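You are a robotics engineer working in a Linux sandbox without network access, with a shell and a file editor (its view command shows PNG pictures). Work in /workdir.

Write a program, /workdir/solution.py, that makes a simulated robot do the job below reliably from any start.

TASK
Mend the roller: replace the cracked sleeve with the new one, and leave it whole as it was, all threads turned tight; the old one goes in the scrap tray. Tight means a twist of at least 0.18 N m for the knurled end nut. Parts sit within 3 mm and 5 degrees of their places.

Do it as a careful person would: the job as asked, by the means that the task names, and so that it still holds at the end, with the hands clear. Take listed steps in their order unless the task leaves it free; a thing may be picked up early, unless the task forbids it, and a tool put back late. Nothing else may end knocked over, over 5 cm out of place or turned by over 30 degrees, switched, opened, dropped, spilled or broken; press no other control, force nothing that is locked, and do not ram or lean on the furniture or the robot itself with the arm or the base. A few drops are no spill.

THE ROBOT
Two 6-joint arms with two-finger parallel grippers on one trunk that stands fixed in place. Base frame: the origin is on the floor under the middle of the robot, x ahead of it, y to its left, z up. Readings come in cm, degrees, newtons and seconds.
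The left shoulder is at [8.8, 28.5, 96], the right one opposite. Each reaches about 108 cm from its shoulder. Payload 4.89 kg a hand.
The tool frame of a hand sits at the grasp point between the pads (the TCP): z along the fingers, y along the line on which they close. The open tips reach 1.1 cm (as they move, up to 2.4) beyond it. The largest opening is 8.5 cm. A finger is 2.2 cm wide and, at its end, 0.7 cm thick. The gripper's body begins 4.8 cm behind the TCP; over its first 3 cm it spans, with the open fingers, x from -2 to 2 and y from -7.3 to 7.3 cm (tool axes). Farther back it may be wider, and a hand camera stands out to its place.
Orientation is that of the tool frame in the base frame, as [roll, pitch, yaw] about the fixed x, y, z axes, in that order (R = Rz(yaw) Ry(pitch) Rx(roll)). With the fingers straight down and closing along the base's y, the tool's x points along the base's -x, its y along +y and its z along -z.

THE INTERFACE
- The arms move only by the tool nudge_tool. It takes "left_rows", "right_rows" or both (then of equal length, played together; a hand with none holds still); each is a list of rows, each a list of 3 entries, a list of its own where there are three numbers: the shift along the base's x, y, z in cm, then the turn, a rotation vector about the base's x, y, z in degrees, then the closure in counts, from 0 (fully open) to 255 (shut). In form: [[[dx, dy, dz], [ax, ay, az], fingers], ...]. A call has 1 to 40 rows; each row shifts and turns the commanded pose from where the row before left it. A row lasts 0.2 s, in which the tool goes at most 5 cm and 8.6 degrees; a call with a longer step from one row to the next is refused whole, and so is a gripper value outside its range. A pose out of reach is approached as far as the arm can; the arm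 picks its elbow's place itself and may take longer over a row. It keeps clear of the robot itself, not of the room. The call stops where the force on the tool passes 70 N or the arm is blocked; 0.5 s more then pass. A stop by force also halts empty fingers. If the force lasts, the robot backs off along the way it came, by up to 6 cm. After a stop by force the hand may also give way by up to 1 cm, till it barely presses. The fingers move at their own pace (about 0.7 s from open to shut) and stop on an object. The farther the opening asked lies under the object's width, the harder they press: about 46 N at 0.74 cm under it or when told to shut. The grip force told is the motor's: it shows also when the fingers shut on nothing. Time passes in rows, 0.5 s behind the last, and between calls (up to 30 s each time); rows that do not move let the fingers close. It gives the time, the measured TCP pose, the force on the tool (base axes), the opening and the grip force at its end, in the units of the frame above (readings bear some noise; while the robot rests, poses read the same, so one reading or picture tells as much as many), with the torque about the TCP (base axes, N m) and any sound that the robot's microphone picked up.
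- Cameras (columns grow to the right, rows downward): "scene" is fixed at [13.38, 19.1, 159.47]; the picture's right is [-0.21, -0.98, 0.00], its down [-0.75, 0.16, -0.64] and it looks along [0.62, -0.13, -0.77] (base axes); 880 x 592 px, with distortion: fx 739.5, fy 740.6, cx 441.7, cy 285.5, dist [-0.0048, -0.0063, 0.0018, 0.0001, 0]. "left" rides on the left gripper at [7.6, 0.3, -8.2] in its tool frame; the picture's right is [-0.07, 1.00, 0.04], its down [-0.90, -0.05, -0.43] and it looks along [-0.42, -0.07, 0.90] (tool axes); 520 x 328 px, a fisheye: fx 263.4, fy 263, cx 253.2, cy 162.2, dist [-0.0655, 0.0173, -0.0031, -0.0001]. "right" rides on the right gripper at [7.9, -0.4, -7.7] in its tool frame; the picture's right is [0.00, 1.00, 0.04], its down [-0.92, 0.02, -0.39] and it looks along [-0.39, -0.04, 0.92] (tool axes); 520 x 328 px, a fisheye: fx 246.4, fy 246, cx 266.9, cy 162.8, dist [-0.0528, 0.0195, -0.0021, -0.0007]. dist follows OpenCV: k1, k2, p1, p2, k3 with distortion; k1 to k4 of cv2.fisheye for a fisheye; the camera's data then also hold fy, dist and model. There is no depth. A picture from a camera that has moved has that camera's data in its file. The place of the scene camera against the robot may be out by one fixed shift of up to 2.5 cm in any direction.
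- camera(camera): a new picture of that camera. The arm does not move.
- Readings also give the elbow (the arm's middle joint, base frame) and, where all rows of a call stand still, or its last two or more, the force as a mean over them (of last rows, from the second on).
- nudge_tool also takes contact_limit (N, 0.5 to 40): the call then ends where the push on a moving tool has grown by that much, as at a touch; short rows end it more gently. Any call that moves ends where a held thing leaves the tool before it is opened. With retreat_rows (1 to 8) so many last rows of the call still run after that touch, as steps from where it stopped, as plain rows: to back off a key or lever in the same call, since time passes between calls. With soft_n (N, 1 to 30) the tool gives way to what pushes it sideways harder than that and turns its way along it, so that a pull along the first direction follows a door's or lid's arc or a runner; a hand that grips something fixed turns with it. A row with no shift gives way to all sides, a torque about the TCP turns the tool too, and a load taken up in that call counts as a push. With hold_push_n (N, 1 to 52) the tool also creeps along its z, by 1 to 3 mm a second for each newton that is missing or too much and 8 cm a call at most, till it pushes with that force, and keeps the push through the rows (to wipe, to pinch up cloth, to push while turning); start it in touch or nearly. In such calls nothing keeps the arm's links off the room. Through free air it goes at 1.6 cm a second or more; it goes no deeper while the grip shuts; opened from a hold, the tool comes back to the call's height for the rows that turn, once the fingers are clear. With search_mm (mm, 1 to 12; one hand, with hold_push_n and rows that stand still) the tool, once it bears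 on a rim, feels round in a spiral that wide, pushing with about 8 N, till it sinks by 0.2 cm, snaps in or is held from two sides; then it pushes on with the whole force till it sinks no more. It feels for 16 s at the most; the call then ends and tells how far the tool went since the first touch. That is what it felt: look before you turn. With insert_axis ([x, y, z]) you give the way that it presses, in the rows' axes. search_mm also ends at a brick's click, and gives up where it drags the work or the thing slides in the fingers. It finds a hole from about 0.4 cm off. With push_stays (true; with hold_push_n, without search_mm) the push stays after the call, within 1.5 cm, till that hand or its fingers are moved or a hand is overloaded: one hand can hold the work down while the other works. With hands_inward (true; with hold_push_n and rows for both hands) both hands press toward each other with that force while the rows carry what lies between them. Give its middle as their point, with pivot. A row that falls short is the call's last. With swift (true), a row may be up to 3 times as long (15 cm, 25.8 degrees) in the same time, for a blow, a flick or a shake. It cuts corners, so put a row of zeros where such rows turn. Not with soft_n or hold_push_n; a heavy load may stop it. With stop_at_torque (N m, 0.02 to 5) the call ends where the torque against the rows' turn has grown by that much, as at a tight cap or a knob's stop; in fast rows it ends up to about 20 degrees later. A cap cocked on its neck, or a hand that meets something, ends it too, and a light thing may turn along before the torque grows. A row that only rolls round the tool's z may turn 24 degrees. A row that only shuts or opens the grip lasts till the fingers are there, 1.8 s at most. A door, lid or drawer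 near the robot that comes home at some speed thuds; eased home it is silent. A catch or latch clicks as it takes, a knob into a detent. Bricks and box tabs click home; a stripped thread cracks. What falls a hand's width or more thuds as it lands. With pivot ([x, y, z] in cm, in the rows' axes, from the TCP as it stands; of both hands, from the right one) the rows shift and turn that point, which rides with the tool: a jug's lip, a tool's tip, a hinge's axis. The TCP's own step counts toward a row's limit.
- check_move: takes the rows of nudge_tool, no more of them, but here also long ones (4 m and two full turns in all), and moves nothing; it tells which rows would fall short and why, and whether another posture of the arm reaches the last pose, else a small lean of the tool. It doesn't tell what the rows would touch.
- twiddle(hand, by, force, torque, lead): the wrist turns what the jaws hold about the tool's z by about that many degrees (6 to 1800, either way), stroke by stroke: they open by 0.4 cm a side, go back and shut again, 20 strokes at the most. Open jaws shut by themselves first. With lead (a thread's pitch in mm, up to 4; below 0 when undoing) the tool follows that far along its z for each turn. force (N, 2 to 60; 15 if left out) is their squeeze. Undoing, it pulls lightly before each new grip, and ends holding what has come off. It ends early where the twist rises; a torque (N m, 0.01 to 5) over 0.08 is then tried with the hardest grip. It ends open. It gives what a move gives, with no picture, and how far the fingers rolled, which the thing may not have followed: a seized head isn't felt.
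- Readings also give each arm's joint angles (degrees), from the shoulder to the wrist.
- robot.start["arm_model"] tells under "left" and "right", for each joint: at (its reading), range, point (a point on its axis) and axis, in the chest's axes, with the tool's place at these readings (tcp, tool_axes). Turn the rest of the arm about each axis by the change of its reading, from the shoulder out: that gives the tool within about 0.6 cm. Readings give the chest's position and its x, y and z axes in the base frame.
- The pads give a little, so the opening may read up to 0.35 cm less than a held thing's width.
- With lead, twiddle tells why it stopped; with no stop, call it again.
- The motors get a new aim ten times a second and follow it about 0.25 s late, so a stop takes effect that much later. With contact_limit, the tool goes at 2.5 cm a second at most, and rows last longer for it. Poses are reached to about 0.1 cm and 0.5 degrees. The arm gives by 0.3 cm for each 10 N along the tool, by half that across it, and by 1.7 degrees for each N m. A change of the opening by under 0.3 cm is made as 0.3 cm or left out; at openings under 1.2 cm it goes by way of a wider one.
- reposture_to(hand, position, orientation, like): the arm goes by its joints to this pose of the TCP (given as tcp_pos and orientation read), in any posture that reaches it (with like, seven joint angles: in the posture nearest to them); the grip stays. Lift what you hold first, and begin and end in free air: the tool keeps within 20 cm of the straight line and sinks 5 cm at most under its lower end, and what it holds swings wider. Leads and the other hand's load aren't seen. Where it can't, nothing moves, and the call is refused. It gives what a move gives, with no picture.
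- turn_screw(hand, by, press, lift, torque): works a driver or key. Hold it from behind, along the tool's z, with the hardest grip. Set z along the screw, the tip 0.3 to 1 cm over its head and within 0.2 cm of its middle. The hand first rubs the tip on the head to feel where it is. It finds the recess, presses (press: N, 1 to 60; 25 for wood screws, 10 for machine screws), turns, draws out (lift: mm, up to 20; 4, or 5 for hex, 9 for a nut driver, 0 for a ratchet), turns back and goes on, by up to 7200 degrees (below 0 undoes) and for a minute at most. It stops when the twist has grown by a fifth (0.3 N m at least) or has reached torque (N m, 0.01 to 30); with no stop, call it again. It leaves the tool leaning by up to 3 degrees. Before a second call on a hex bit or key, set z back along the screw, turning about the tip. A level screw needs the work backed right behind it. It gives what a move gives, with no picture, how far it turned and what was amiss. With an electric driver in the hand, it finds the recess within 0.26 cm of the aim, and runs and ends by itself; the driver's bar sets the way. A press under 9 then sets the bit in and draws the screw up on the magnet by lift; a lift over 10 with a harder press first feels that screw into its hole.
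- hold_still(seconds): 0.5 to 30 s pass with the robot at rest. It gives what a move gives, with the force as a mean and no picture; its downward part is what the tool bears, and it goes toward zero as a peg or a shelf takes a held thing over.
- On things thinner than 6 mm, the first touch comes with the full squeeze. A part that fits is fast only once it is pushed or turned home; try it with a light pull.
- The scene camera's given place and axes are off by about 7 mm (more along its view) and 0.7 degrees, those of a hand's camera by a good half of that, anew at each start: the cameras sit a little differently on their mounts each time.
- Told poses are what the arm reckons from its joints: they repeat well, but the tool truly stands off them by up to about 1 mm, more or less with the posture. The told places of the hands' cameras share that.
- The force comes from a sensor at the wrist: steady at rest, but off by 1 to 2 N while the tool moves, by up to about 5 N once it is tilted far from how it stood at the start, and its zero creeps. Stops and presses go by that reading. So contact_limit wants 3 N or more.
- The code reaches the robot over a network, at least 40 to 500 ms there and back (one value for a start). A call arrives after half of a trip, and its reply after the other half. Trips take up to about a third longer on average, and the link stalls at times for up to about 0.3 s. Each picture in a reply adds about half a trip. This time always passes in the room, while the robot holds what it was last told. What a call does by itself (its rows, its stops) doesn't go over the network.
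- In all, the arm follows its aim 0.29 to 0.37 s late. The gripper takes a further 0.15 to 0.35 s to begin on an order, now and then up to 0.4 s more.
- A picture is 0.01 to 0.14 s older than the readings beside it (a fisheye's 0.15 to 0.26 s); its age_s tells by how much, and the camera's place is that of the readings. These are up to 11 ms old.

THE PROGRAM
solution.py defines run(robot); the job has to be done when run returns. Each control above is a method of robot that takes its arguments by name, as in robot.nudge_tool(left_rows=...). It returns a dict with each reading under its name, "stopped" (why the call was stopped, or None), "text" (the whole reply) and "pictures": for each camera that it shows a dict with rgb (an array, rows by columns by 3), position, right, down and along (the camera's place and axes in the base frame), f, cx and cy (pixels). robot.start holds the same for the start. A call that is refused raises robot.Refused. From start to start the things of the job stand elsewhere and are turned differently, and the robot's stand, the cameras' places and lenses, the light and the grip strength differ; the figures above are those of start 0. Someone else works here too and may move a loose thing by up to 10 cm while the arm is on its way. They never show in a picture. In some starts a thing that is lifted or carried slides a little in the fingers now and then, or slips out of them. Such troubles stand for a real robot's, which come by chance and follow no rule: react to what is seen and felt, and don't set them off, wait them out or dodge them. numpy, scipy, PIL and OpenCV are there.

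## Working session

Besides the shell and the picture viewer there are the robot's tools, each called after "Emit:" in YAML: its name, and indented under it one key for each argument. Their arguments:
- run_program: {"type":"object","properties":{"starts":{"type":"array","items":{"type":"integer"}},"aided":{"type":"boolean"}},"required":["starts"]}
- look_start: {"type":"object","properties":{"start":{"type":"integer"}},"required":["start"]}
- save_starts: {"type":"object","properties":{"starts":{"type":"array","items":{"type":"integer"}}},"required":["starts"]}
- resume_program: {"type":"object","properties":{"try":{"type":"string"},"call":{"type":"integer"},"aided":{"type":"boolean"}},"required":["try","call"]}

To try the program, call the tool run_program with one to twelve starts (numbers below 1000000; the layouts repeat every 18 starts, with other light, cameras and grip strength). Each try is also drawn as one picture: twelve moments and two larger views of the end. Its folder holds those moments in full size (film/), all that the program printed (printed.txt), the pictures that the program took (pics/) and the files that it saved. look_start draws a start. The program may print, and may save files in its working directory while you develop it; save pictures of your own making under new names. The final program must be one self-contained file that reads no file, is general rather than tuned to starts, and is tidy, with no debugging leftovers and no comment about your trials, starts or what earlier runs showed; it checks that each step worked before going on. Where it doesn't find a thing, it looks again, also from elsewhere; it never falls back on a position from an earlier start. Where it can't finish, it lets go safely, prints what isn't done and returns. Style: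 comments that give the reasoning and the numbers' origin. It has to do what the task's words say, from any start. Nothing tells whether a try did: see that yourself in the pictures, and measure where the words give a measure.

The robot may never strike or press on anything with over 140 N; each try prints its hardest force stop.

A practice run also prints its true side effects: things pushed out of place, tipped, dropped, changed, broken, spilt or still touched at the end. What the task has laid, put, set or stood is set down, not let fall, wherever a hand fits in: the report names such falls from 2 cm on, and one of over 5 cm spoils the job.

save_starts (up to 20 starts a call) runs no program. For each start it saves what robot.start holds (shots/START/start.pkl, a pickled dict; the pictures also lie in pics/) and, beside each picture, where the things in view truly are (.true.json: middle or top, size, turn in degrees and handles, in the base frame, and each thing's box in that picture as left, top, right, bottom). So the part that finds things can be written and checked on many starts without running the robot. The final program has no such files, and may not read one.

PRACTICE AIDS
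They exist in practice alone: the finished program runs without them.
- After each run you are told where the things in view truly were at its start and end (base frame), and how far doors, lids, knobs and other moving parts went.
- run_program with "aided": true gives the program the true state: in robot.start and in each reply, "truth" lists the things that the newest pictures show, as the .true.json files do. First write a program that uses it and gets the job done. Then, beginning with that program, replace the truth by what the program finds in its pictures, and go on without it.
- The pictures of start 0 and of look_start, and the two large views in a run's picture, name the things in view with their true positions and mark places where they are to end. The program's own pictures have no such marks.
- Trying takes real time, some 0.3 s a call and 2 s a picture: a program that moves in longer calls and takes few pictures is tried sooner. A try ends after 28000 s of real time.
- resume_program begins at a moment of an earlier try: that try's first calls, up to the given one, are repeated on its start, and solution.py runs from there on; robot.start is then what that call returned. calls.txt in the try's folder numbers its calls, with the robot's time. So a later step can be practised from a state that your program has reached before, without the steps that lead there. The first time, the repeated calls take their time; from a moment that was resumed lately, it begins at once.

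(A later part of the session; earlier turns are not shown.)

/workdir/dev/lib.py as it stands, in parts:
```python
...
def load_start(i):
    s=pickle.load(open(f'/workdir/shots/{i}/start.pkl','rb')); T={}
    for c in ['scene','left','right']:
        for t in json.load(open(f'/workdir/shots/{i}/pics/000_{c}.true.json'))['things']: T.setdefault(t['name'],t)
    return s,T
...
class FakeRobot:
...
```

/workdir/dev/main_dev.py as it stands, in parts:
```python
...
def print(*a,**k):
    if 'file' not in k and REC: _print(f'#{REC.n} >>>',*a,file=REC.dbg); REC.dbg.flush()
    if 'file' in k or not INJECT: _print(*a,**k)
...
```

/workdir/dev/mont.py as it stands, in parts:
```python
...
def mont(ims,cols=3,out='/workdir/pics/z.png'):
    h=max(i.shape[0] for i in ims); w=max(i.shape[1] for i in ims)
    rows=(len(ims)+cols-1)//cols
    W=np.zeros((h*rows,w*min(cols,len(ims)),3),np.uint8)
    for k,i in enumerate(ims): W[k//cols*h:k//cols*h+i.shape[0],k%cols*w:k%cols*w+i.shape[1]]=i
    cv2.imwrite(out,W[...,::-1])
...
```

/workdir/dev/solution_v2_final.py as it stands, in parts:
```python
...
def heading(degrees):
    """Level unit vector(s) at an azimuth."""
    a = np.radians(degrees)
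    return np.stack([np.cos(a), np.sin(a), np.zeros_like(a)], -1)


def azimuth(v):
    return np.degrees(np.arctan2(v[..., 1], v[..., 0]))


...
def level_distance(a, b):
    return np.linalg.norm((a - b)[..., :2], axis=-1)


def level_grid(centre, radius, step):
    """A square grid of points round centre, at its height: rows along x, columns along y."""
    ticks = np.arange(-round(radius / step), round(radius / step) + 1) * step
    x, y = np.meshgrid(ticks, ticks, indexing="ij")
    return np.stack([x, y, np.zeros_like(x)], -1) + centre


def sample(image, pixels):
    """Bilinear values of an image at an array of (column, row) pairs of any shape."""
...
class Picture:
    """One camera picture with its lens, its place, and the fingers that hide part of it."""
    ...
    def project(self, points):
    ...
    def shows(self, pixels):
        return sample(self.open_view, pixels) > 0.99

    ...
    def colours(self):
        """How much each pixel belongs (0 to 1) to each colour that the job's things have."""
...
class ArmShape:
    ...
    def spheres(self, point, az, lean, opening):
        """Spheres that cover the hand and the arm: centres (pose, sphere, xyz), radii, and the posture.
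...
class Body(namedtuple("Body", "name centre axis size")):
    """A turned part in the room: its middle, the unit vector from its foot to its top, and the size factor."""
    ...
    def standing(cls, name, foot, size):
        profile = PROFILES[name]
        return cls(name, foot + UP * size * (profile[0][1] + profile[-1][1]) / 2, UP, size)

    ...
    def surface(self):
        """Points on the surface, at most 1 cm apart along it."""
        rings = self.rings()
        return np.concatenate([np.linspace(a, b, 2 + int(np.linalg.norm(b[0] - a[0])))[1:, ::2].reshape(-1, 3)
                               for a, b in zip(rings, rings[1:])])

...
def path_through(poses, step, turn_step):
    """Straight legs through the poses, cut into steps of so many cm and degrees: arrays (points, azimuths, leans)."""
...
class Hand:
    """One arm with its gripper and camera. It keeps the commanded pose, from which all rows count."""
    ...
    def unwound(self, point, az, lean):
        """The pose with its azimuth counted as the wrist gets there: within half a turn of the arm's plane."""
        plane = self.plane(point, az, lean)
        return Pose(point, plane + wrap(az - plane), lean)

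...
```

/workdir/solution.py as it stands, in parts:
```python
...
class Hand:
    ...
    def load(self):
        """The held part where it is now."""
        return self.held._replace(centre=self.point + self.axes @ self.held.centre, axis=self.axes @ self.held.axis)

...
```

Emit:
run_program:
  starts: [72,73,74,75,76,77,78,79,80,81,82,83]

```text
start 72: the program ran to its end; ended at 589 s after 273 calls; force stops 0; side effects: none; picture: runs/031_start72/film.png
truly, at the start (base frame, cm): new sleeve middle [56.5, 15.6, 76.5], turned -116.0 degrees; end flange middle [67.3, 9.4, 87.4], turned -44.0 degrees; brass collar middle [67.3, 9.4, 88.5], turned -44.0 degrees; roller handle middle [67.3, 9.4, 91.1], turned -44.0 degrees; knurled end nut middle [67.3, 9.4, 94.1], turned -44.0 degrees; cracked sleeve middle [67.3, 9.4, 82.9], turned -44.0 degrees; scrap top [87.6, -13.1, 73.1], turned -48.0 degrees; leaflet middle [74.9, 36.5, 86.7], turned -39.0 degrees; roller spindle middle [67.3, 9.4, 83.9], turned -44.0 degrees
truly, at the end (base frame, cm): new sleeve middle [67.4, 9.3, 82.9], turned -174.0 degrees; end flange middle [67.4, 9.3, 87.4], turned 105.0 degrees; brass collar middle [67.3, 9.4, 88.5], turned -15.0 degrees; roller handle middle [67.3, 9.4, 91.1], turned 103.0 degrees; knurled end nut middle [67.3, 9.4, 94.1], turned -120.0 degrees; cracked sleeve middle [88.1, -13.3, 77.0], turned -135.0 degrees; scrap top [87.6, -13.1, 73.1], turned -48.0 degrees
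The nut is tightened to 0.43 N m.
The roller is mended.

start 73: the program ran to its end; ended at 570 s after 269 calls; force stops 0; side effects: none; picture: runs/031_start73/film.png
truly, at the start (base frame, cm): new sleeve middle [52.3, -1.5, 76.8], turned -96.0 degrees; end flange middle [71.9, 5.0, 87.5], turned 0.0 degrees; brass collar middle [71.9, 5.0, 88.6], turned 0.0 degrees; roller handle middle [71.9, 5.0, 91.1], turned 0.0 degrees; knurled end nut middle [71.9, 5.0, 94.1], turned 0.0 degrees; cracked sleeve middle [71.9, 5.0, 83.1], turned 0.0 degrees; scrap top [99.3, 4.0, 73.4], turned 6.0 degrees
truly, at the end (base frame, cm): new sleeve middle [72.0, 5.0, 83.1], turned -90.0 degrees; end flange middle [71.9, 5.0, 87.5], turned -3.0 degrees; brass collar middle [71.9, 5.0, 88.6], turned -3.0 degrees; roller handle middle [71.9, 5.0, 91.1], turned -4.0 degrees; knurled end nut middle [71.9, 5.0, 94.1], turned -62.0 degrees; cracked sleeve middle [99.8, 3.9, 77.2], turned 23.0 degrees; scrap top [99.3, 4.0, 73.4], turned 6.0 degrees
The nut is tightened to 0.45 N m.
The roller is mended.

start 74: the program ran to its end; ended at 578 s after 265 calls; force stops 0; side effects: none; picture: runs/031_start74/film.png
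truly, at the start (base frame, cm): new sleeve middle [44.7, 7.4, 77.3], turned -90.0 degrees; end flange middle [64.8, 3.8, 88.4], turned -5.0 degrees; brass collar middle [64.8, 3.8, 89.5], turned -5.0 degrees; roller handle middle [64.8, 3.8, 92.2], turned -5.0 degrees; knurled end nut middle [64.8, 3.8, 95.2], turned -5.0 degrees; cracked sleeve middle [64.8, 3.8, 83.8], turned -5.0 degrees; scrap top [95.6, -2.7, 73.8], turned 13.0 degrees; leaflet middle [66.9, 38.4, 87.1], turned -11.0 degrees
truly, at the end (base frame, cm): new sleeve middle [64.8, 3.8, 83.8], turned -106.0 degrees; end flange middle [64.7, 3.8, 88.4], turned -5.0 degrees; brass collar middle [64.8, 3.8, 89.5], turned 26.0 degrees; roller handle middle [64.7, 3.8, 92.2], turned 25.0 degrees; knurled end nut middle [64.8, 3.8, 95.2], turned 48.0 degrees; cracked sleeve middle [96.3, -2.9, 77.8], turned 61.0 degrees
The nut is tightened to 0.41 N m.
The roller is mended.

start 75: the program ran to its end; ended at 775 s after 339 calls; force stops 0; side effects: none; picture: runs/031_start75/film.png
truly, at the start (base frame, cm): new sleeve middle [70.3, 22.4, 77.5], turned 175.0 degrees; end flange middle [75.5, 3.4, 88.0], turned -49.0 degrees; roller handle middle [75.5, 3.4, 91.5], turned -49.0 degrees; knurled end nut middle [75.5, 3.4, 94.4], turned -49.0 degrees; cracked sleeve middle [75.5, 3.4, 83.7], turned -49.0 degrees; scrap top [90.0, -21.0, 74.1], turned -41.0 degrees
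truly, at the end (base frame, cm): new sleeve middle [75.5, 3.4, 83.6], turned 142.0 degrees; end flange middle [75.5, 3.4, 88.0], turned 55.0 degrees; brass collar middle [75.5, 3.4, 89.0], turned -5.0 degrees; roller handle middle [75.5, 3.5, 91.5], turned 53.0 degrees; knurled end nut middle [75.5, 3.4, 94.4], turned -42.0 degrees; cracked sleeve middle [90.1, -21.4, 77.9], turned -140.0 degrees; scrap top [90.0, -21.0, 74.1], turned -41.0 degrees
Trouble: the flange left the fingers.
Trouble: the handle is not where it was.
The nut is tightened to 0.41 N m.
The roller is mended.

start 76: the program ran to its end; ended at 654 s after 275 calls; force stops 0; side effects: none; picture: runs/031_start76/film.png
truly, at the start (base frame, cm): new sleeve middle [57.0, 20.2, 77.1], turned -56.0 degrees; end flange middle [65.9, 9.2, 87.9], turned -41.0 degrees; brass collar middle [65.9, 9.2, 89.0], turned -41.0 degrees; roller handle middle [65.9, 9.2, 91.6], turned -41.0 degrees; knurled end nut middle [65.9, 9.2, 94.6], turned -41.0 degrees; cracked sleeve middle [65.9, 9.2, 83.5], turned -41.0 degrees; scrap top [87.2, -13.9, 73.6], turned -50.0 degrees
truly, at the end (base frame, cm): new sleeve middle [65.9, 9.2, 83.4], turned -117.0 degrees; end flange middle [65.9, 9.2, 87.9], turned 0.0 degrees; brass collar middle [65.9, 9.2, 89.0], turned 103.0 degrees; roller handle middle [65.9, 9.2, 91.6], turned 120.0 degrees; knurled end nut middle [65.9, 9.2, 94.6], turned 30.0 degrees; cracked sleeve middle [87.5, -14.1, 77.5], turned -133.0 degrees; scrap top [87.2, -13.9, 73.6], turned -50.0 degrees
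The nut is tightened to 0.46 N m.
The roller is mended.

start 77: the program ran to its end; ended at 573 s after 277 calls; force stops 0; side effects: none; picture: runs/031_start77/film.png
truly, at the start (base frame, cm): new sleeve middle [46.1, -6.1, 77.8], turned 5.0 degrees; end flange middle [69.6, 4.9, 88.9], turned 2.0 degrees; brass collar middle [69.6, 4.9, 90.0], turned 2.0 degrees; roller handle middle [69.6, 4.9, 92.7], turned 2.0 degrees; knurled end nut middle [69.6, 4.9, 95.8], turned 2.0 degrees; cracked sleeve middle [69.6, 4.9, 84.3], turned 2.0 degrees; scrap top [97.7, 1.2, 74.2], turned -13.0 degrees; leaflet middle [59.1, 44.4, 87.2], turned 9.0 degrees
truly, at the end (base frame, cm): new sleeve middle [69.6, 5.0, 84.3], turned 14.0 degrees; end flange middle [69.7, 5.0, 88.9], turned 12.0 degrees; brass collar middle [69.6, 5.0, 90.0], turned 28.0 degrees; roller handle middle [69.6, 5.0, 92.7], turned 6.0 degrees; knurled end nut middle [69.6, 4.9, 95.8], turned -150.0 degrees; cracked sleeve middle [98.4, 1.2, 78.2], turned 71.0 degrees; scrap top [97.7, 1.2, 74.2], turned -13.0 degrees; leaflet middle [59.1, 44.4, 87.2], turned 9.0 degrees
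The nut is tightened to 0.44 N m.
The roller is mended.

start 78: the program ran to its end; ended at 860 s after 352 calls; force stops 0; side effects: none; picture: runs/031_start78/film.png
truly, at the start (base frame, cm): new sleeve middle [51.4, 7.8, 76.5], turned 104.0 degrees; end flange middle [59.6, -7.4, 87.6], turned -42.0 degrees; brass collar middle [59.6, -7.4, 88.6], turned -42.0 degrees; roller handle middle [59.6, -7.4, 91.3], turned -42.0 degrees; knurled end nut middle [59.6, -7.4, 94.3], turned -42.0 degrees; cracked sleeve middle [59.6, -7.4, 83.0], turned -42.0 degrees; scrap top [79.4, -26.2, 73.0], turned -42.0 degrees
truly, at the end (base frame, cm): new sleeve middle [59.6, -7.4, 83.0], turned 40.0 degrees; end flange middle [59.6, -7.4, 87.5], turned -57.0 degrees; brass collar middle [59.6, -7.4, 88.6], turned -81.0 degrees; roller handle middle [59.6, -7.4, 91.3], turned -43.0 degrees; knurled end nut middle [59.6, -7.4, 94.3], turned 62.0 degrees; cracked sleeve middle [79.8, -26.4, 76.9], turned -144.0 degrees; scrap top [79.4, -26.2, 73.0], turned -42.0 degrees
Trouble: the collar left the fingers.
Trouble: the collar left the fingers.
The nut is tightened to 0.45 N m.
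The roller is mended.

start 79: the program ran to its end; ended at 610 s after 285 calls; force stops 0; side effects: none; picture: runs/031_start79/film.png
truly, at the start (base frame, cm): new sleeve middle [58.4, 1.6, 75.9], turned -40.0 degrees; end flange middle [67.5, -6.2, 86.6], turned -93.0 degrees; brass collar middle [67.5, -6.2, 87.6], turned -93.0 degrees; roller handle middle [67.5, -6.2, 90.2], turned -93.0 degrees; knurled end nut middle [67.5, -6.2, 93.1], turned -93.0 degrees; cracked sleeve middle [67.5, -6.2, 82.2], turned -93.0 degrees; scrap top [61.0, -36.7, 72.5], turned -73.0 degrees; roller spindle middle [67.5, -6.2, 83.1], turned -93.0 degrees
truly, at the end (base frame, cm): new sleeve middle [67.5, -6.2, 82.2], turned -130.0 degrees; end flange middle [67.5, -6.2, 86.6], turned -138.0 degrees; brass collar middle [67.5, -6.2, 87.6], turned -124.0 degrees; roller handle middle [67.5, -6.2, 90.2], turned -109.0 degrees; knurled end nut middle [67.5, -6.2, 93.1], turned 130.0 degrees; cracked sleeve middle [60.8, -37.3, 76.3], turned -162.0 degrees; scrap top [61.0, -36.7, 72.5], turned -73.0 degrees
Trouble: the nut is not where it was.
The nut is tightened to 0.46 N m.
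The roller is mended.

start 80: the program ran to its end; ended at 609 s after 304 calls; force stops 0; side effects: none; picture: runs/031_start80/film.png
truly, at the start (base frame, cm): new sleeve middle [68.8, 22.6, 76.3], turned -75.0 degrees; end flange middle [79.5, 14.1, 86.8], turned -47.0 degrees; brass collar middle [79.5, 14.1, 87.8], turned -47.0 degrees; roller handle middle [79.5, 14.1, 90.3], turned -47.0 degrees; knurled end nut middle [79.5, 14.1, 93.2], turned -47.0 degrees; cracked sleeve middle [79.5, 14.1, 82.4], turned -47.0 degrees; scrap top [97.1, -6.6, 73.0], turned -62.0 degrees; roller spindle middle [79.5, 14.1, 83.3], turned -47.0 degrees
truly, at the end (base frame, cm): new sleeve middle [79.4, 14.1, 82.4], turned -100.0 degrees; end flange middle [79.5, 14.1, 86.7], turned -38.0 degrees; brass collar middle [79.5, 14.1, 87.8], turned -108.0 degrees; roller handle middle [79.5, 14.1, 90.3], turned -34.0 degrees; knurled end nut middle [79.5, 14.1, 93.2], turned 111.0 degrees; cracked sleeve middle [95.7, -6.8, 76.7], turned 66.0 degrees; scrap top [97.1, -6.6, 73.0], turned -62.0 degrees
Trouble: the collar left the fingers.
The nut is tightened to 0.41 N m.
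The roller is mended.

start 81: the program ran to its end; ended at 590 s after 276 calls; force stops 0; side effects: none; picture: runs/031_start81/film.png
truly, at the start (base frame, cm): new sleeve middle [48.5, 19.7, 77.0], turned 17.0 degrees; end flange middle [64.7, 4.0, 88.1], turned -38.0 degrees; brass collar middle [64.7, 4.0, 89.2], turned -38.0 degrees; roller handle middle [64.7, 4.0, 91.9], turned -38.0 degrees; knurled end nut middle [64.7, 4.0, 94.9], turned -38.0 degrees; cracked sleeve middle [64.7, 4.0, 83.5], turned -38.0 degrees; scrap top [83.4, -17.1, 73.4], turned -26.0 degrees; roller spindle middle [64.7, 4.0, 84.5], turned -38.0 degrees
truly, at the end (base frame, cm): new sleeve middle [64.7, 4.0, 83.5], turned -49.0 degrees; end flange middle [64.7, 4.0, 88.1], turned 6.0 degrees; brass collar middle [64.7, 4.0, 89.2], turned -11.0 degrees; roller handle middle [64.7, 4.0, 91.9], turned -71.0 degrees; knurled end nut middle [64.7, 4.0, 94.9], turned -13.0 degrees; cracked sleeve middle [83.7, -17.5, 77.4], turned -144.0 degrees; scrap top [83.4, -17.1, 73.4], turned -26.0 degrees
The nut is tightened to 0.50 N m.
The roller is mended.

start 82: the program ran to its end; ended at 632 s after 285 calls; force stops 0; side effects: none; picture: runs/031_start82/film.png
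truly, at the start (base frame, cm): new sleeve middle [63.4, 19.1, 76.1], turned 82.0 degrees; end flange middle [75.9, 13.2, 86.9], turned -48.0 degrees; brass collar middle [75.9, 13.2, 87.9], turned -48.0 degrees; roller handle middle [75.9, 13.2, 90.5], turned -48.0 degrees; knurled end nut middle [75.9, 13.2, 93.5], turned -48.0 degrees; cracked sleeve middle [75.9, 13.2, 82.4], turned -48.0 degrees; scrap top [94.0, -11.9, 72.7], turned -47.0 degrees; roller spindle middle [75.9, 13.2, 83.4], turned -48.0 degrees
truly, at the end (base frame, cm): new sleeve middle [75.9, 13.2, 82.4], turned 75.0 degrees; end flange middle [75.9, 13.2, 86.9], turned -87.0 degrees; brass collar middle [75.9, 13.3, 87.9], turned -20.0 degrees; roller handle middle [75.9, 13.3, 90.5], turned -21.0 degrees; knurled end nut middle [75.9, 13.2, 93.5], turned -102.0 degrees; cracked sleeve middle [93.7, -11.0, 76.5], turned 64.0 degrees; scrap top [94.0, -11.9, 72.7], turned -47.0 degrees
Trouble: the flange is not where it was.
The nut is tightened to 0.51 N m.
The roller is mended.

start 83: the program ran to its end; ended at 634 s after 299 calls; force stops 0; side effects: none; picture: runs/031_start83/film.png
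truly, at the start (base frame, cm): new sleeve middle [69.2, 21.2, 77.7], turned -163.0 degrees; end flange middle [71.6, 2.5, 89.1], turned -50.0 degrees; brass collar middle [71.6, 2.5, 90.2], turned -50.0 degrees; roller handle middle [71.6, 2.5, 92.9], turned -50.0 degrees; knurled end nut middle [71.6, 2.5, 96.0], turned -50.0 degrees; cracked sleeve middle [71.6, 2.5, 84.4], turned -50.0 degrees; scrap top [86.7, -21.8, 74.1], turned -59.0 degrees; roller spindle middle [71.6, 2.5, 85.4], turned -50.0 degrees
truly, at the end (base frame, cm): new sleeve middle [71.6, 2.5, 84.4], turned 120.0 degrees; end flange middle [71.6, 2.5, 89.1], turned -7.0 degrees; brass collar middle [71.6, 2.5, 90.2], turned 144.0 degrees; roller handle middle [71.6, 2.5, 92.9], turned -26.0 degrees; knurled end nut middle [71.6, 2.5, 96.0], turned 18.0 degrees; cracked sleeve middle [87.3, -22.1, 78.1], turned -141.0 degrees; scrap top [86.7, -21.9, 74.1], turned -59.0 degrees
Trouble: the collar left the fingers.
The nut is tightened to 0.46 N m.
The roller is mended.
```

View /workdir/runs/031_start78/film.png

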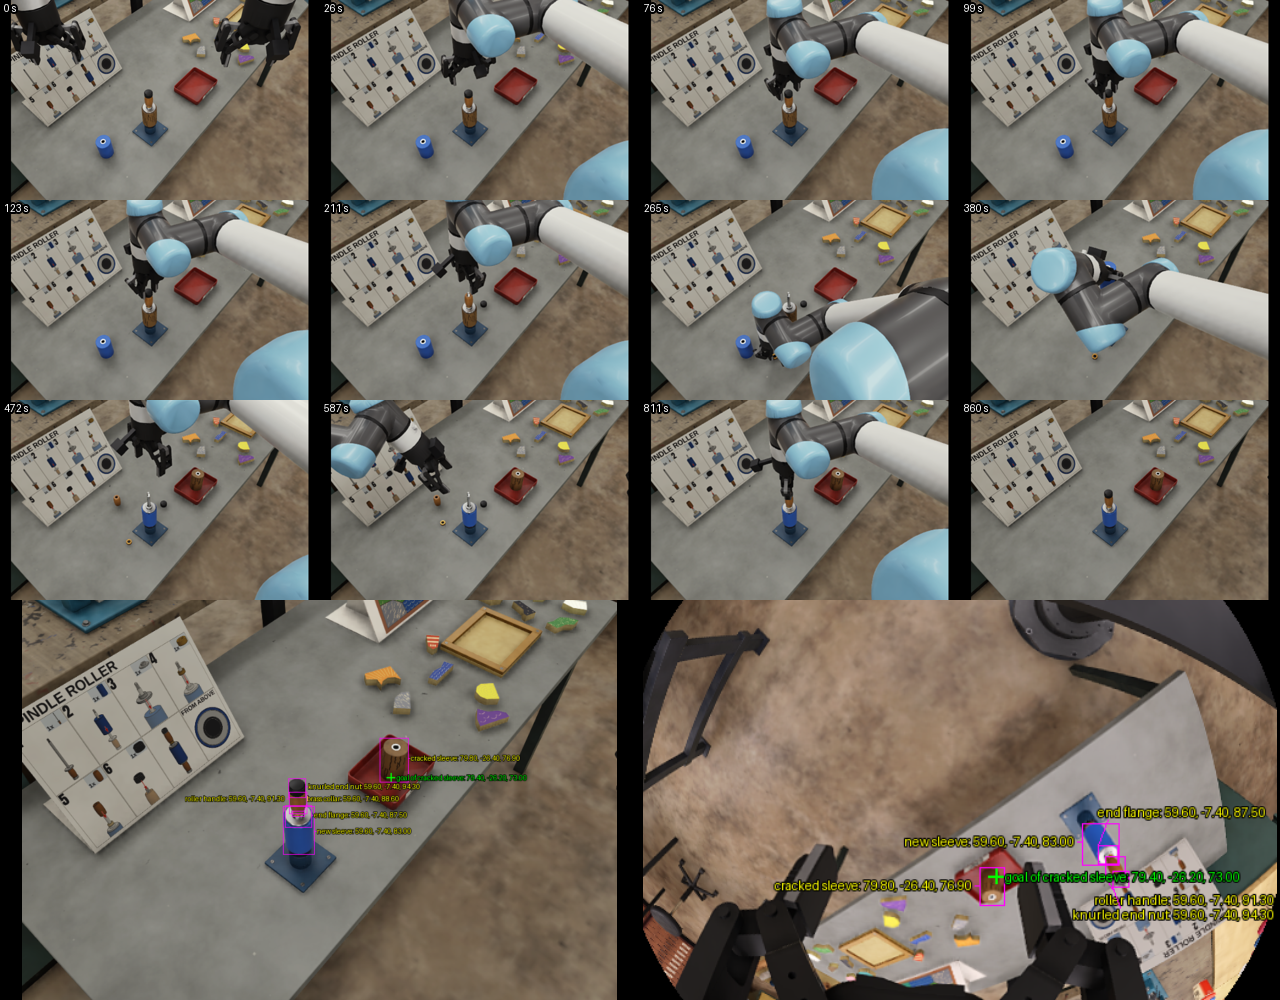

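View /workdir/runs/031_start75/film.png

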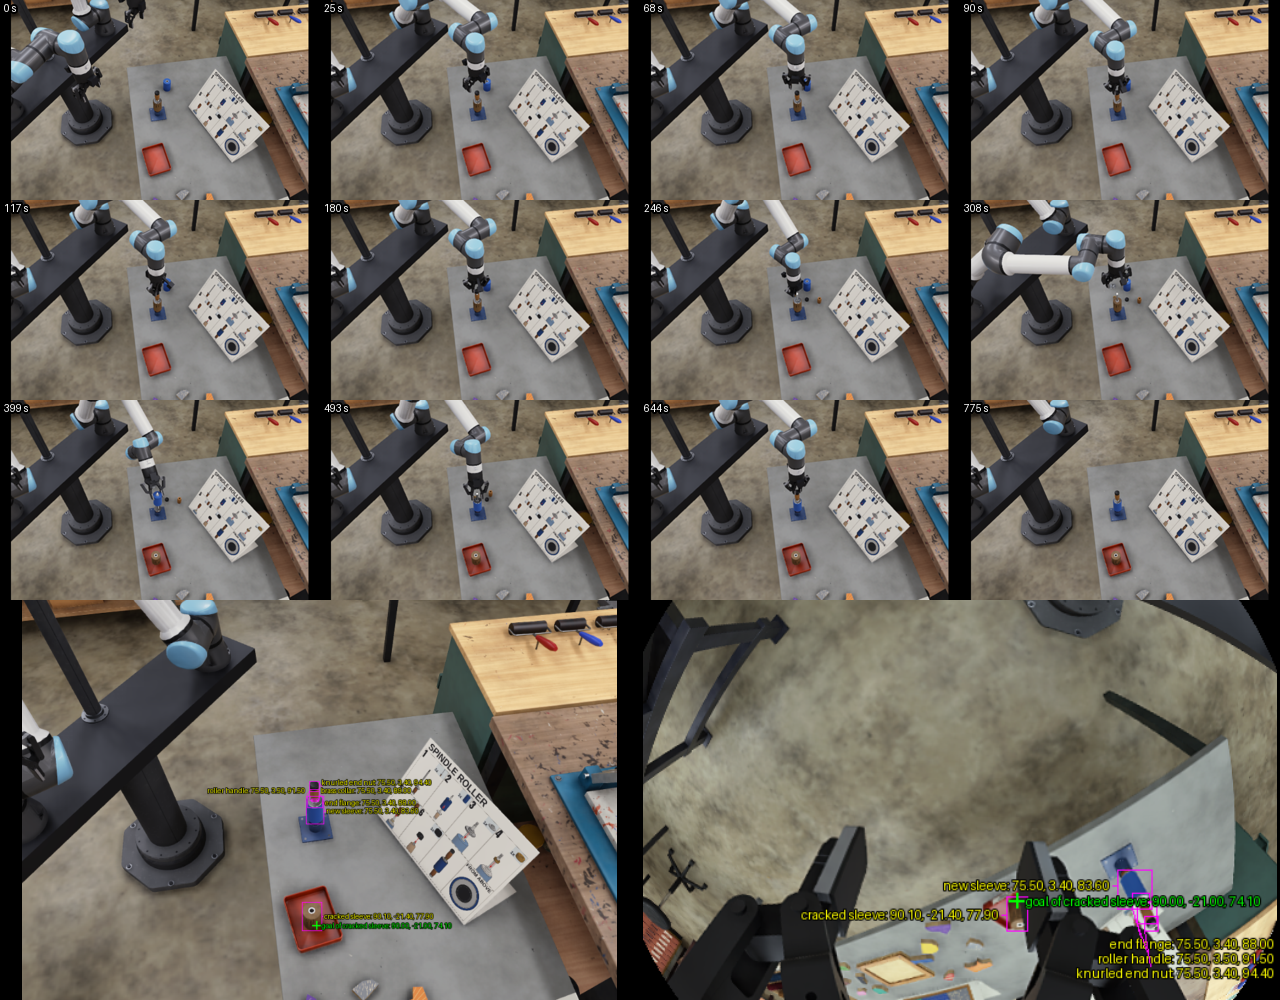

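```bash
cd /workdir; md5sum solution.py; ls runs/031_start78 runs/031_start78/film; for s in 75 78 79 80 82 83; do echo $s $(ls runs/031_start$s/pics/*.png | wc -l); done; cat dev/mont.py
```

```text
4292ccdfcd0d25435f55041cee859703  solution.py
runs/031_start78:
calls.txt
film
film.png
pics
printed.txt
solution.py

runs/031_start78/film:
00_0s.png
01_26s.png
02_76s.png
03_99s.png
04_123s.png
05_211s.png
06_265s.png
07_380s.png
08_472s.png
09_587s.png
10_811s.png
11_860s.png
75 94
78 92
79 75
80 77
82 75
83 77
import sys,pickle,cv2,numpy as np
# usage: mont.py run idx... ; hand pictures are turned upright
def mont(ims,cols=3,out='/workdir/pics/z.png'):
    h=max(i.shape[0] for i in ims); w=max(i.shape[1] for i in ims)
    rows=(len(ims)+cols-1)//cols
    W=np.zeros((h*rows,w*min(cols,len(ims)),3),np.uint8)
    for k,i in enumerate(ims): W[k//cols*h:k//cols*h+i.shape[0],k%cols*w:k%cols*w+i.shape[1]]=i
    cv2.imwrite(out,W[...,::-1])
if __name__=='__main__':
    S=pickle.load(open(sys.argv[1]+'/shots.pkl','rb'))
    idx=[int(a) for a in sys.argv[2:]] or range(len(S))
    ims=[]
    for i in idx:
        im=np.ascontiguousarray(S[i]['rgb'])
        if S[i]['cam']=='scene': im=cv2.resize(im,(488,328),interpolation=cv2.INTER_AREA)
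        im=im.copy(); cv2.putText(im,f"{i} {S[i]['cam']} {S[i]['tag']}",(5,15),0,.5,(0,255,0),1); ims.append(im)
    mont(ims)
```

```bash
cd /workdir/dev && cat > t40.py <<'EOF'
import glob,json,cv2,numpy as np
from mont import mont
rows=[]
for s in (75,78,79,80,82,83):
    F=sorted(glob.glob(f'../runs/031_start{s}/pics/*.png'))
    F=[f for f in F if not f.split('/')[-1].startswith('000')]
    pos=np.array([json.load(open(f[:-4]+'.json'))['position'] for f in F])
    first=pos[-5]
    K=[k for k in range(len(F)-4) if np.linalg.norm(pos[k]-first)<1 and np.linalg.norm(pos[k+4]-pos[-1])<1]
    print(s,len(F),K)
    for k in K[1:-1]:
        ims=[]
        for j in (k-3,k-2,k-1,k+5,k+6):
            im=cv2.resize(cv2.imread(F[j])[...,::-1],(312,197),interpolation=cv2.INTER_AREA).copy()
            cv2.putText(im,f'{s} {F[j].split("/")[-1][:-4]}',(30,14),0,.45,(0,255,0),1); ims.append(im)
        rows.append(ims)
print(len(rows))
mont(sum(rows[:7],[]),5,'/workdir/pics/tr_a.png'); mont(sum(rows[7:],[]),5,'/workdir/pics/tr_b.png')
EOF
python3 t40.py; cd ..; cmp solution.py runs/031_start78/solution.py && echo same file
```

```text
75 91 [8, 39, 50, 67, 86]
78 89 [8, 33, 47, 58, 84]
79 72 [8, 33, 55, 67]
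80 74 [8, 33, 48, 69]
82 72 [8, 33, 43, 67]
83 74 [8, 33, 49, 69]
14
same file
```

View /workdir/pics/tr_a.png

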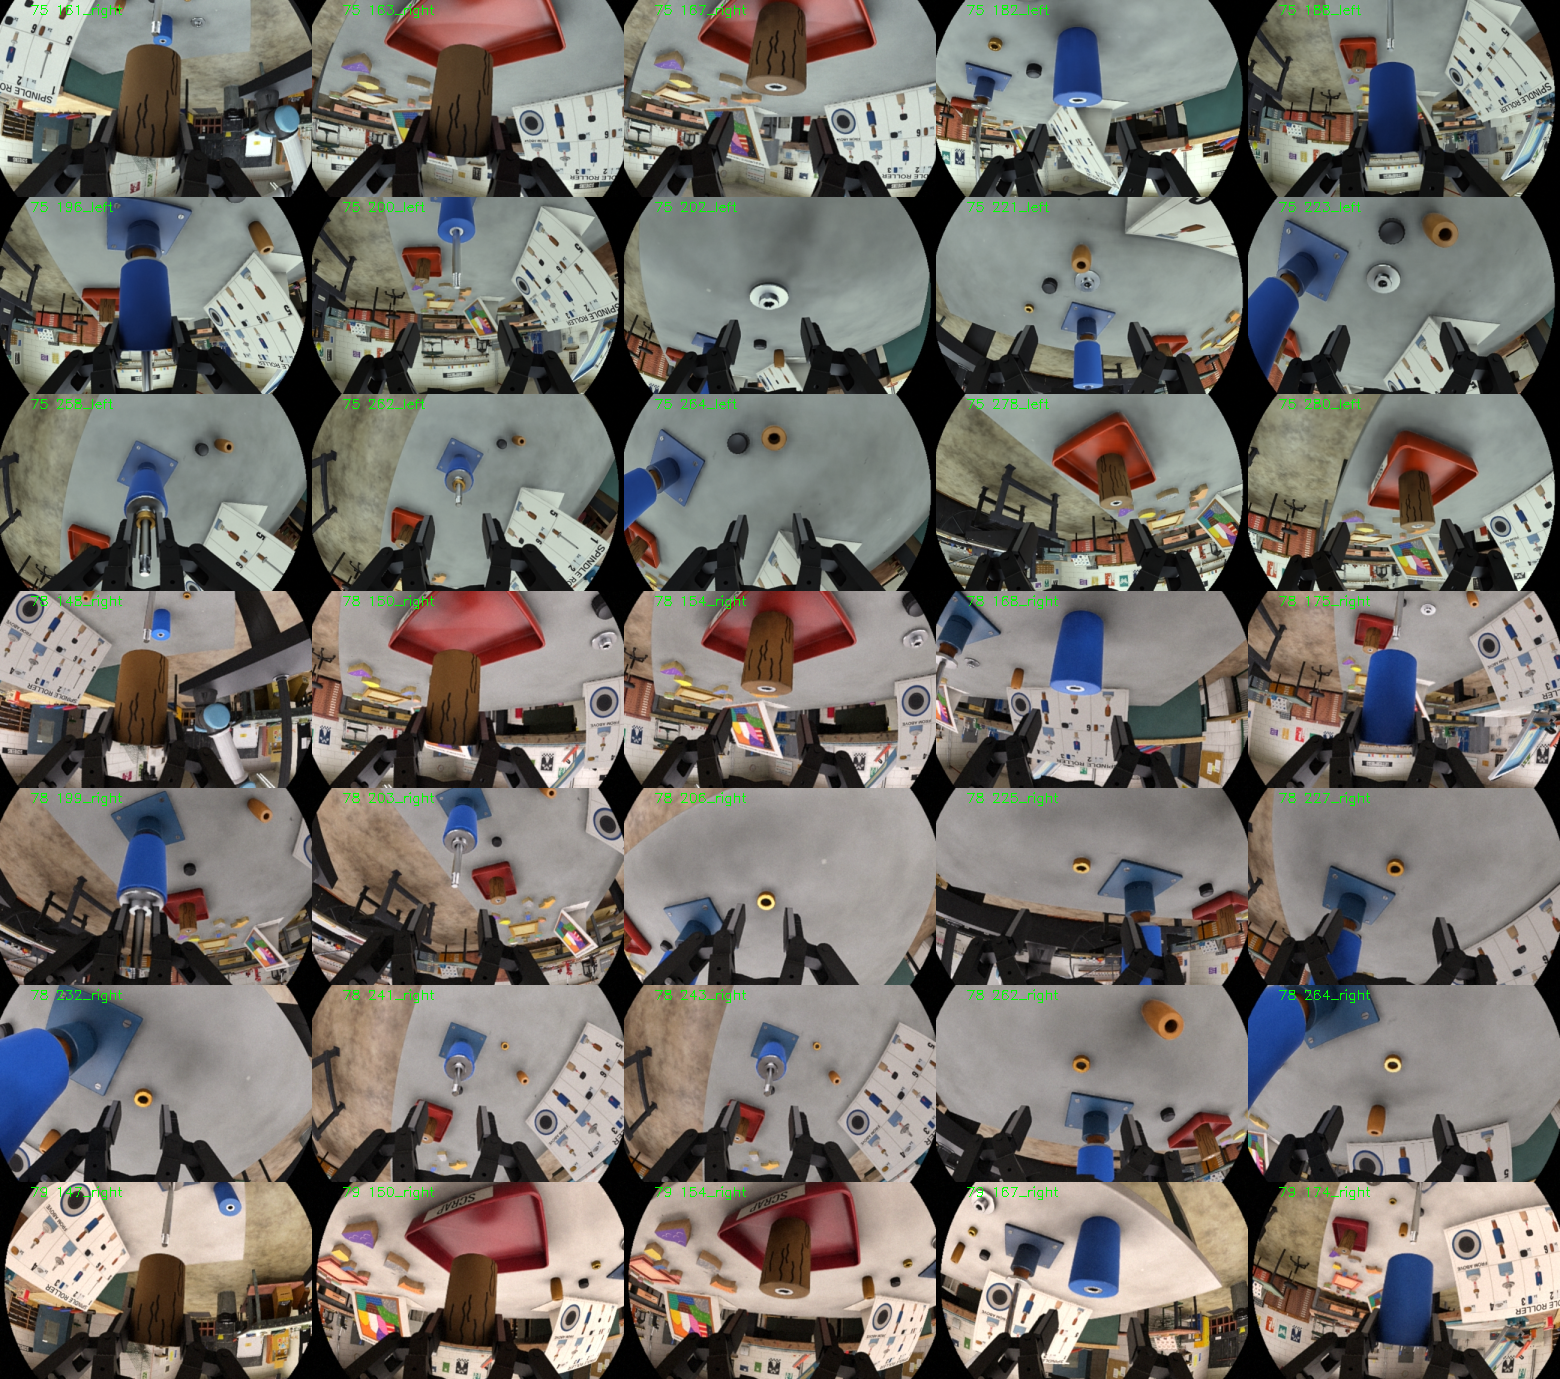

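View /workdir/pics/tr_b.png

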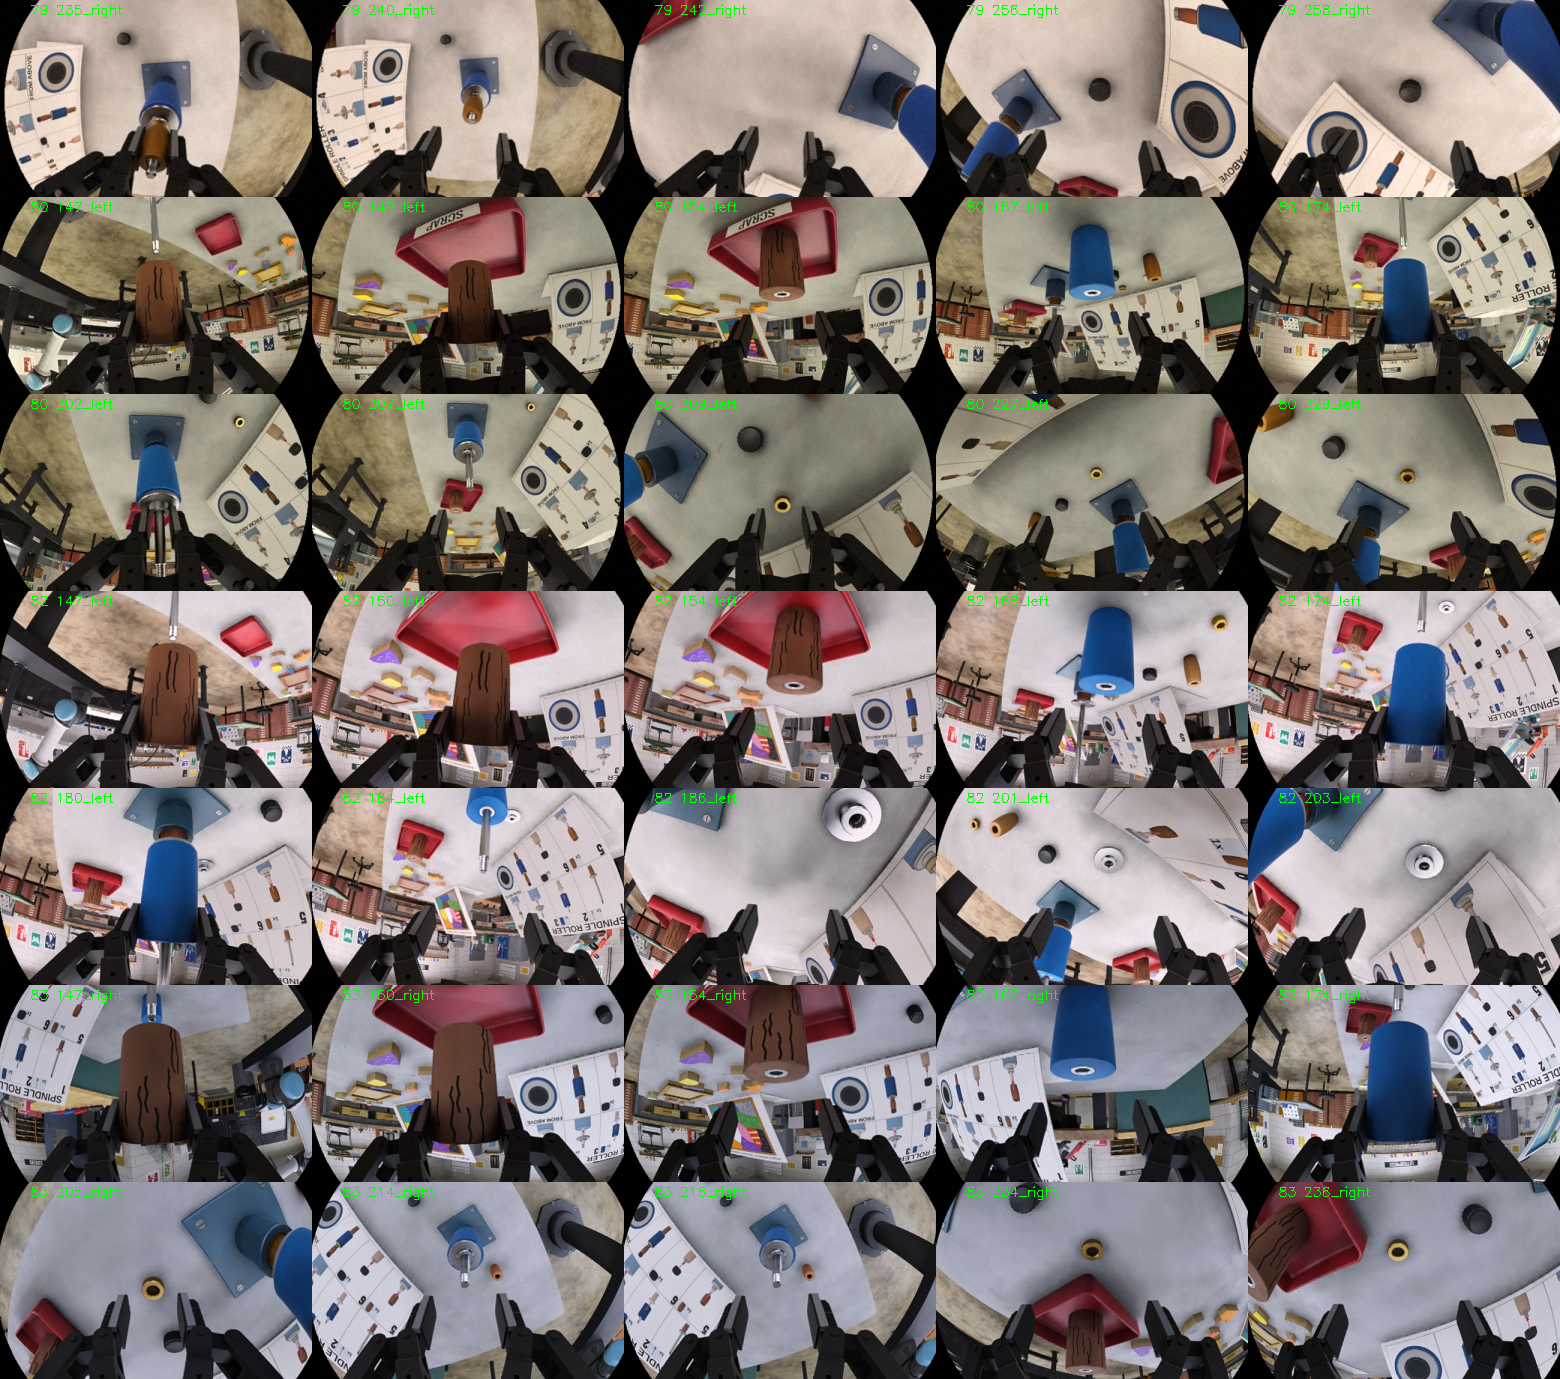

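```bash
cd /workdir/dev && cat > t41.py <<'EOF'
from lib import *
foot=np.array([75.5,3.4,73.7])
for f in sorted(glob.glob('../runs/031_start75/pics/*_left.png')):
    n=int(f.split('/')[-1][:3])
    if not 85<n<300: continue
    d=json.load(open(f[:-4]+'.json')); d['rgb']=cv2.imread(f)[...,::-1].copy(); p=Picture(d)
    g=level_grid(foot+(8,8,2.1),14,0.2); px=p.project(g); out=[]
    for col in ('wood',):
        m=ndimage.gaussian_filter(sample(p.colours[col],px)*p.shows(px),4); m[level_distance(g,foot)<6]=0
        k=np.unravel_index(m.argmax(),m.shape); out+= [g[k][:2],round(float(m[k]),2)]
    if out[1]>0.55: print(n,'cam',p.position,*out)
EOF
python3 t41.py; sed -n 200,212p ../runs/031_start75/calls.txt; python3 - <<'EOF'
import cv2,glob
from mont import mont
ims=[]
F=sorted(glob.glob('/workdir/runs/031_start75/pics/*_left.png'))
N=[int(f.split('/')[-1][:3]) for f in F]; print(N)
a=N.index(182); b=N.index(202); c=N.index(264)
for k in (a-3,b-2,b,b+3,c,c+3):
    im=cv2.imread(F[k])[...,::-1].copy(); cv2.putText(im,str(N[k]),(60,20),0,.6,(0,255,0),2); ims.append(im)
mont(ims,3,'/workdir/pics/h75.png')
EOF
```

```text
86 cam [ 80.95  -2.5  107.91] [71.3  9. ] 0.99
89 cam [67.11 16.64 86.83] [80.1 -2.6] 0.99
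93 cam [67.09 16.64 87.1 ] [79.3 -2.6] 0.99
96 cam [ 72.23  10.77 107.56] [77.9 -2.6] 0.96
101 cam [ 72.31  10.82 108.11] [97.5 17.4] 0.59
104 cam [74.24 18.68 87.83] [76.1 -2.6] 0.99
108 cam [74.24 18.69 89.71] [75.5 -2.6] 0.99
110 cam [ 72.26  10.8  107.56] [81.9 16.8] 0.73
116 cam [ 72.29  10.83 107.7 ] [81.9 16.8] 0.74
123 cam [59.94 14.65 86.35] [85.5 16.8] 0.78
125 cam [ 70.92  13.34 103.47] [75.1 -2.6] 0.73
131 cam [ 70.96  13.33 104.21] [76.1 -2.6] 0.98
134 cam [50.87 21.55 83.05] [90.7 15.6] 0.91
138 cam [50.88 21.52 82.57] [90.7 15.6] 0.92
171 cam [ 79.98  -4.06 114.75] [82.3 17.6] 0.83
173 cam [ 70.98  -3.27 114.85] [82.5 17.2] 0.84
175 cam [ 68.61   5.83 114.77] [82.1 16.6] 0.78
177 cam [ 76.59  10.88 114.8 ] [81.7 16.8] 0.69
179 cam [ 83.8    4.82 114.78] [81.7 17.4] 0.76
182 cam [58.62 24.07 85.06] [81.1 -2.6] 0.75
196 cam [66.11 10.33 86.57] [84.3 17.4] 0.9
202 cam [50.85 21.6  82.65] [91.3 15.6] 0.91
210 cam [ 80.27  -4.02 114.77] [82.3 17.6] 0.83
212 cam [ 70.84  -3.38 114.72] [82.7 17.2] 0.83
214 cam [ 68.53   5.78 114.79] [82.3 16.8] 0.79
216 cam [ 76.53  10.81 114.72] [81.7 16.8] 0.69
218 cam [ 83.78   4.74 114.78] [81.7 17.4] 0.76
221 cam [85.63 23.66 91.39] [81.7 17. ] 0.78
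223 cam [71.93 15.56 87.2 ] [75.3 18.4] 0.7
225 cam [86.67  7.63 87.17] [74.3 20.2] 0.88
228 cam [80.25 23.04 82.65] [74.1 17.8] 0.9
246 cam [60.03 14.63 86.36] [73.1 18. ] 0.64
252 cam [ 68.13   6.39 108.34] [90.9 -2.6] 0.94
258 cam [68.21  6.38 98.98] [83.7 -0.6] 0.84
262 cam [ 68.14   6.31 107.6 ] [75.1 18.2] 0.78
264 cam [74.35 18.63 89.72] [75.3 18.6] 0.58
267 cam [ 80.39  -4.04 114.8 ] [75.3 19.2] 0.84
269 cam [ 70.97  -3.42 114.78] [75.5 18.8] 0.83
271 cam [ 68.7    5.75 114.78] [75.3 18.4] 0.77
273 cam [ 76.71  10.77 114.76] [74.7 18.6] 0.71
276 cam [ 83.9    4.73 114.79] [74.7 19. ] 0.8
284 cam [78.85 27.61 89.97] [74.7 18.6] 0.84
287 cam [65.57 20.62 89.97] [75.3 18.6] 0.82
289 cam [80.35 11.38 89.94] [75.1 19.4] 0.82
291 cam [74.24 26.74 89.86] [74.7 18.8] 0.78
200 486.8 s nudge_tool
201 489.6 s nudge_tool
202 491.3 s nudge_tool
203 491.8 s camera
204 493.4 s nudge_tool
205 495.6 s nudge_tool
206 497.1 s nudge_tool
207 497.5 s camera
208 500.1 s nudge_tool
209 500.5 s camera
210 501.7 s nudge_tool
211 503.4 s nudge_tool
212 505.7 s nudge_tool
[0, 5, 8, 10, 13, 15, 18, 20, 23, 25, 28, 30, 33, 40, 86, 89, 93, 96, 101, 104, 108, 110, 116, 119, 123, 125, 131, 134, 138, 171, 173, 175, 177, 179, 182, 188, 191, 196, 200, 202, 210, 212, 214, 216, 218, 221, 223, 225, 228, 234, 239, 244, 246, 252, 258, 262, 264, 267, 269, 271, 273, 276, 278, 280, 282, 284, 287, 289, 291, 297, 303, 307, 309, 315, 319, 372, 375, 377, 379, 381, 383]
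```

View /workdir/pics/h75.png

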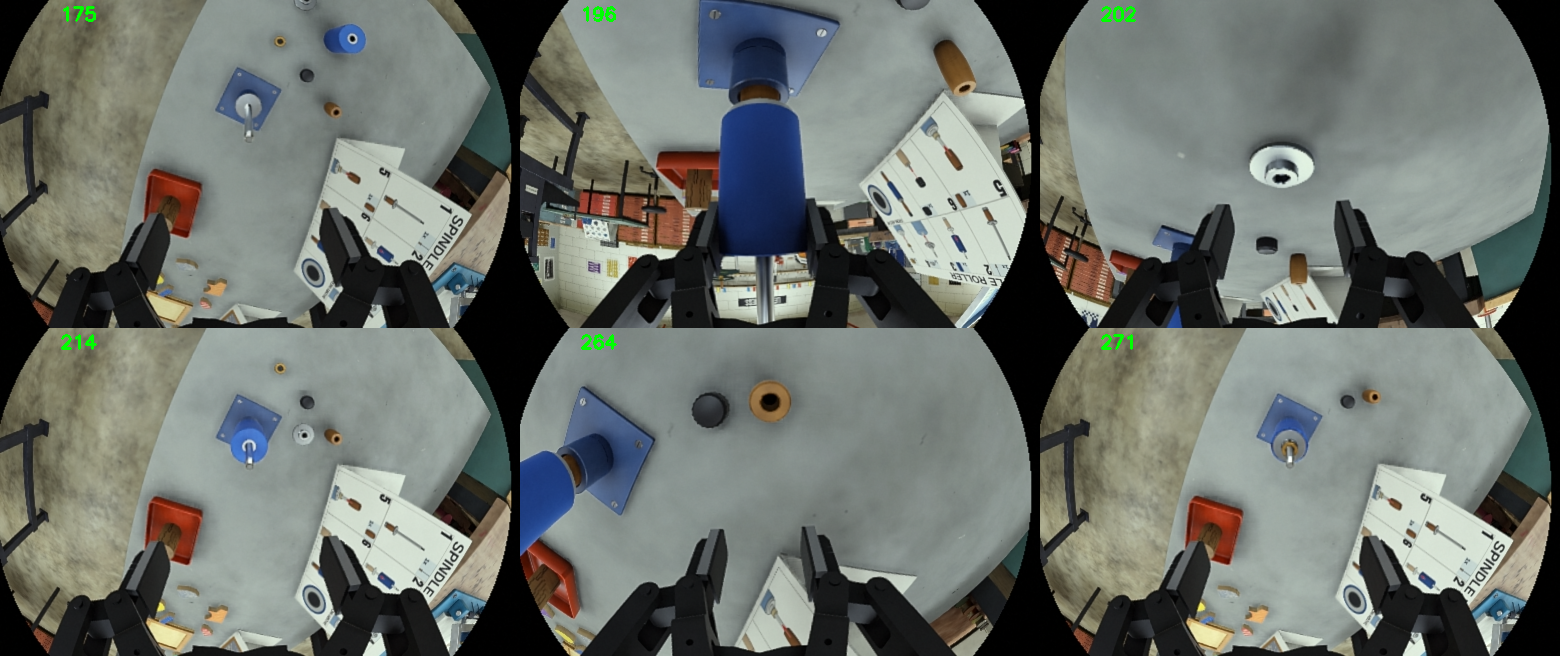

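```bash
cd /workdir/dev && cat > t42.py <<'EOF'
from lib import *
def cam(n):
    d=json.load(open(f'../runs/031_start75/pics/{n:03d}_left.json')); return np.array(d['position']),np.array([d['right'],d['down'],d['along']])
# camera in the tool frame, from a start of the same layout (mounts differ by a few mm and degrees)
s,_=load_start(75%18); d=s['pictures']['left']; R0=Rotation.from_euler('xyz',s['left_orientation'],degrees=True).as_matrix()
camR=np.array([d['right'],d['down'],d['along']])@R0; camp=(np.array(d['position'])-s['left_tcp_pos'])@R0
h=Hand(FakeRobot(s),'left'); poses=[]
for n in (221,223):
    p,A=cam(n); R=A.T@camR; az=azimuth(R[:,1])-90; lean=np.degrees(np.arctan2(R[:,2]@heading(az),-R[2,2]))
    poses.append(h.unwound(p-R@camp,az,lean)); print(n,poses[-1])
handle=Body.standing('handle',np.array([82,17,73.7]),0.97); print('handle top',handle.highest)
c,r,_=h.shape.spheres(*path_through(poses,0.3,1.0),8.5)
print('least gap to the handle',(cKDTree(handle.surface()).query(c)[0]-r).min(),'lowest point of the arm',(c[...,2]-r).min())
EOF
python3 t42.py; cd ..; md5sum solution.py dev/solution_v2_final.py
```

```text
221 Pose(point=array([81.34, 15.51, 85.13]), az=np.float64(-117.11760748112975), lean=np.float64(11.030307996591642))
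223 Pose(point=array([80.95, 13.57, 80.97]), az=np.float64(-12.0138600050589), lean=np.float64(11.211398561481312))
handle top 78.06500000000001
least gap to the handle 1.6736956760822608 lowest point of the arm 79.72442748924033
4292ccdfcd0d25435f55041cee859703  solution.py
4292ccdfcd0d25435f55041cee859703  dev/solution_v2_final.py
```

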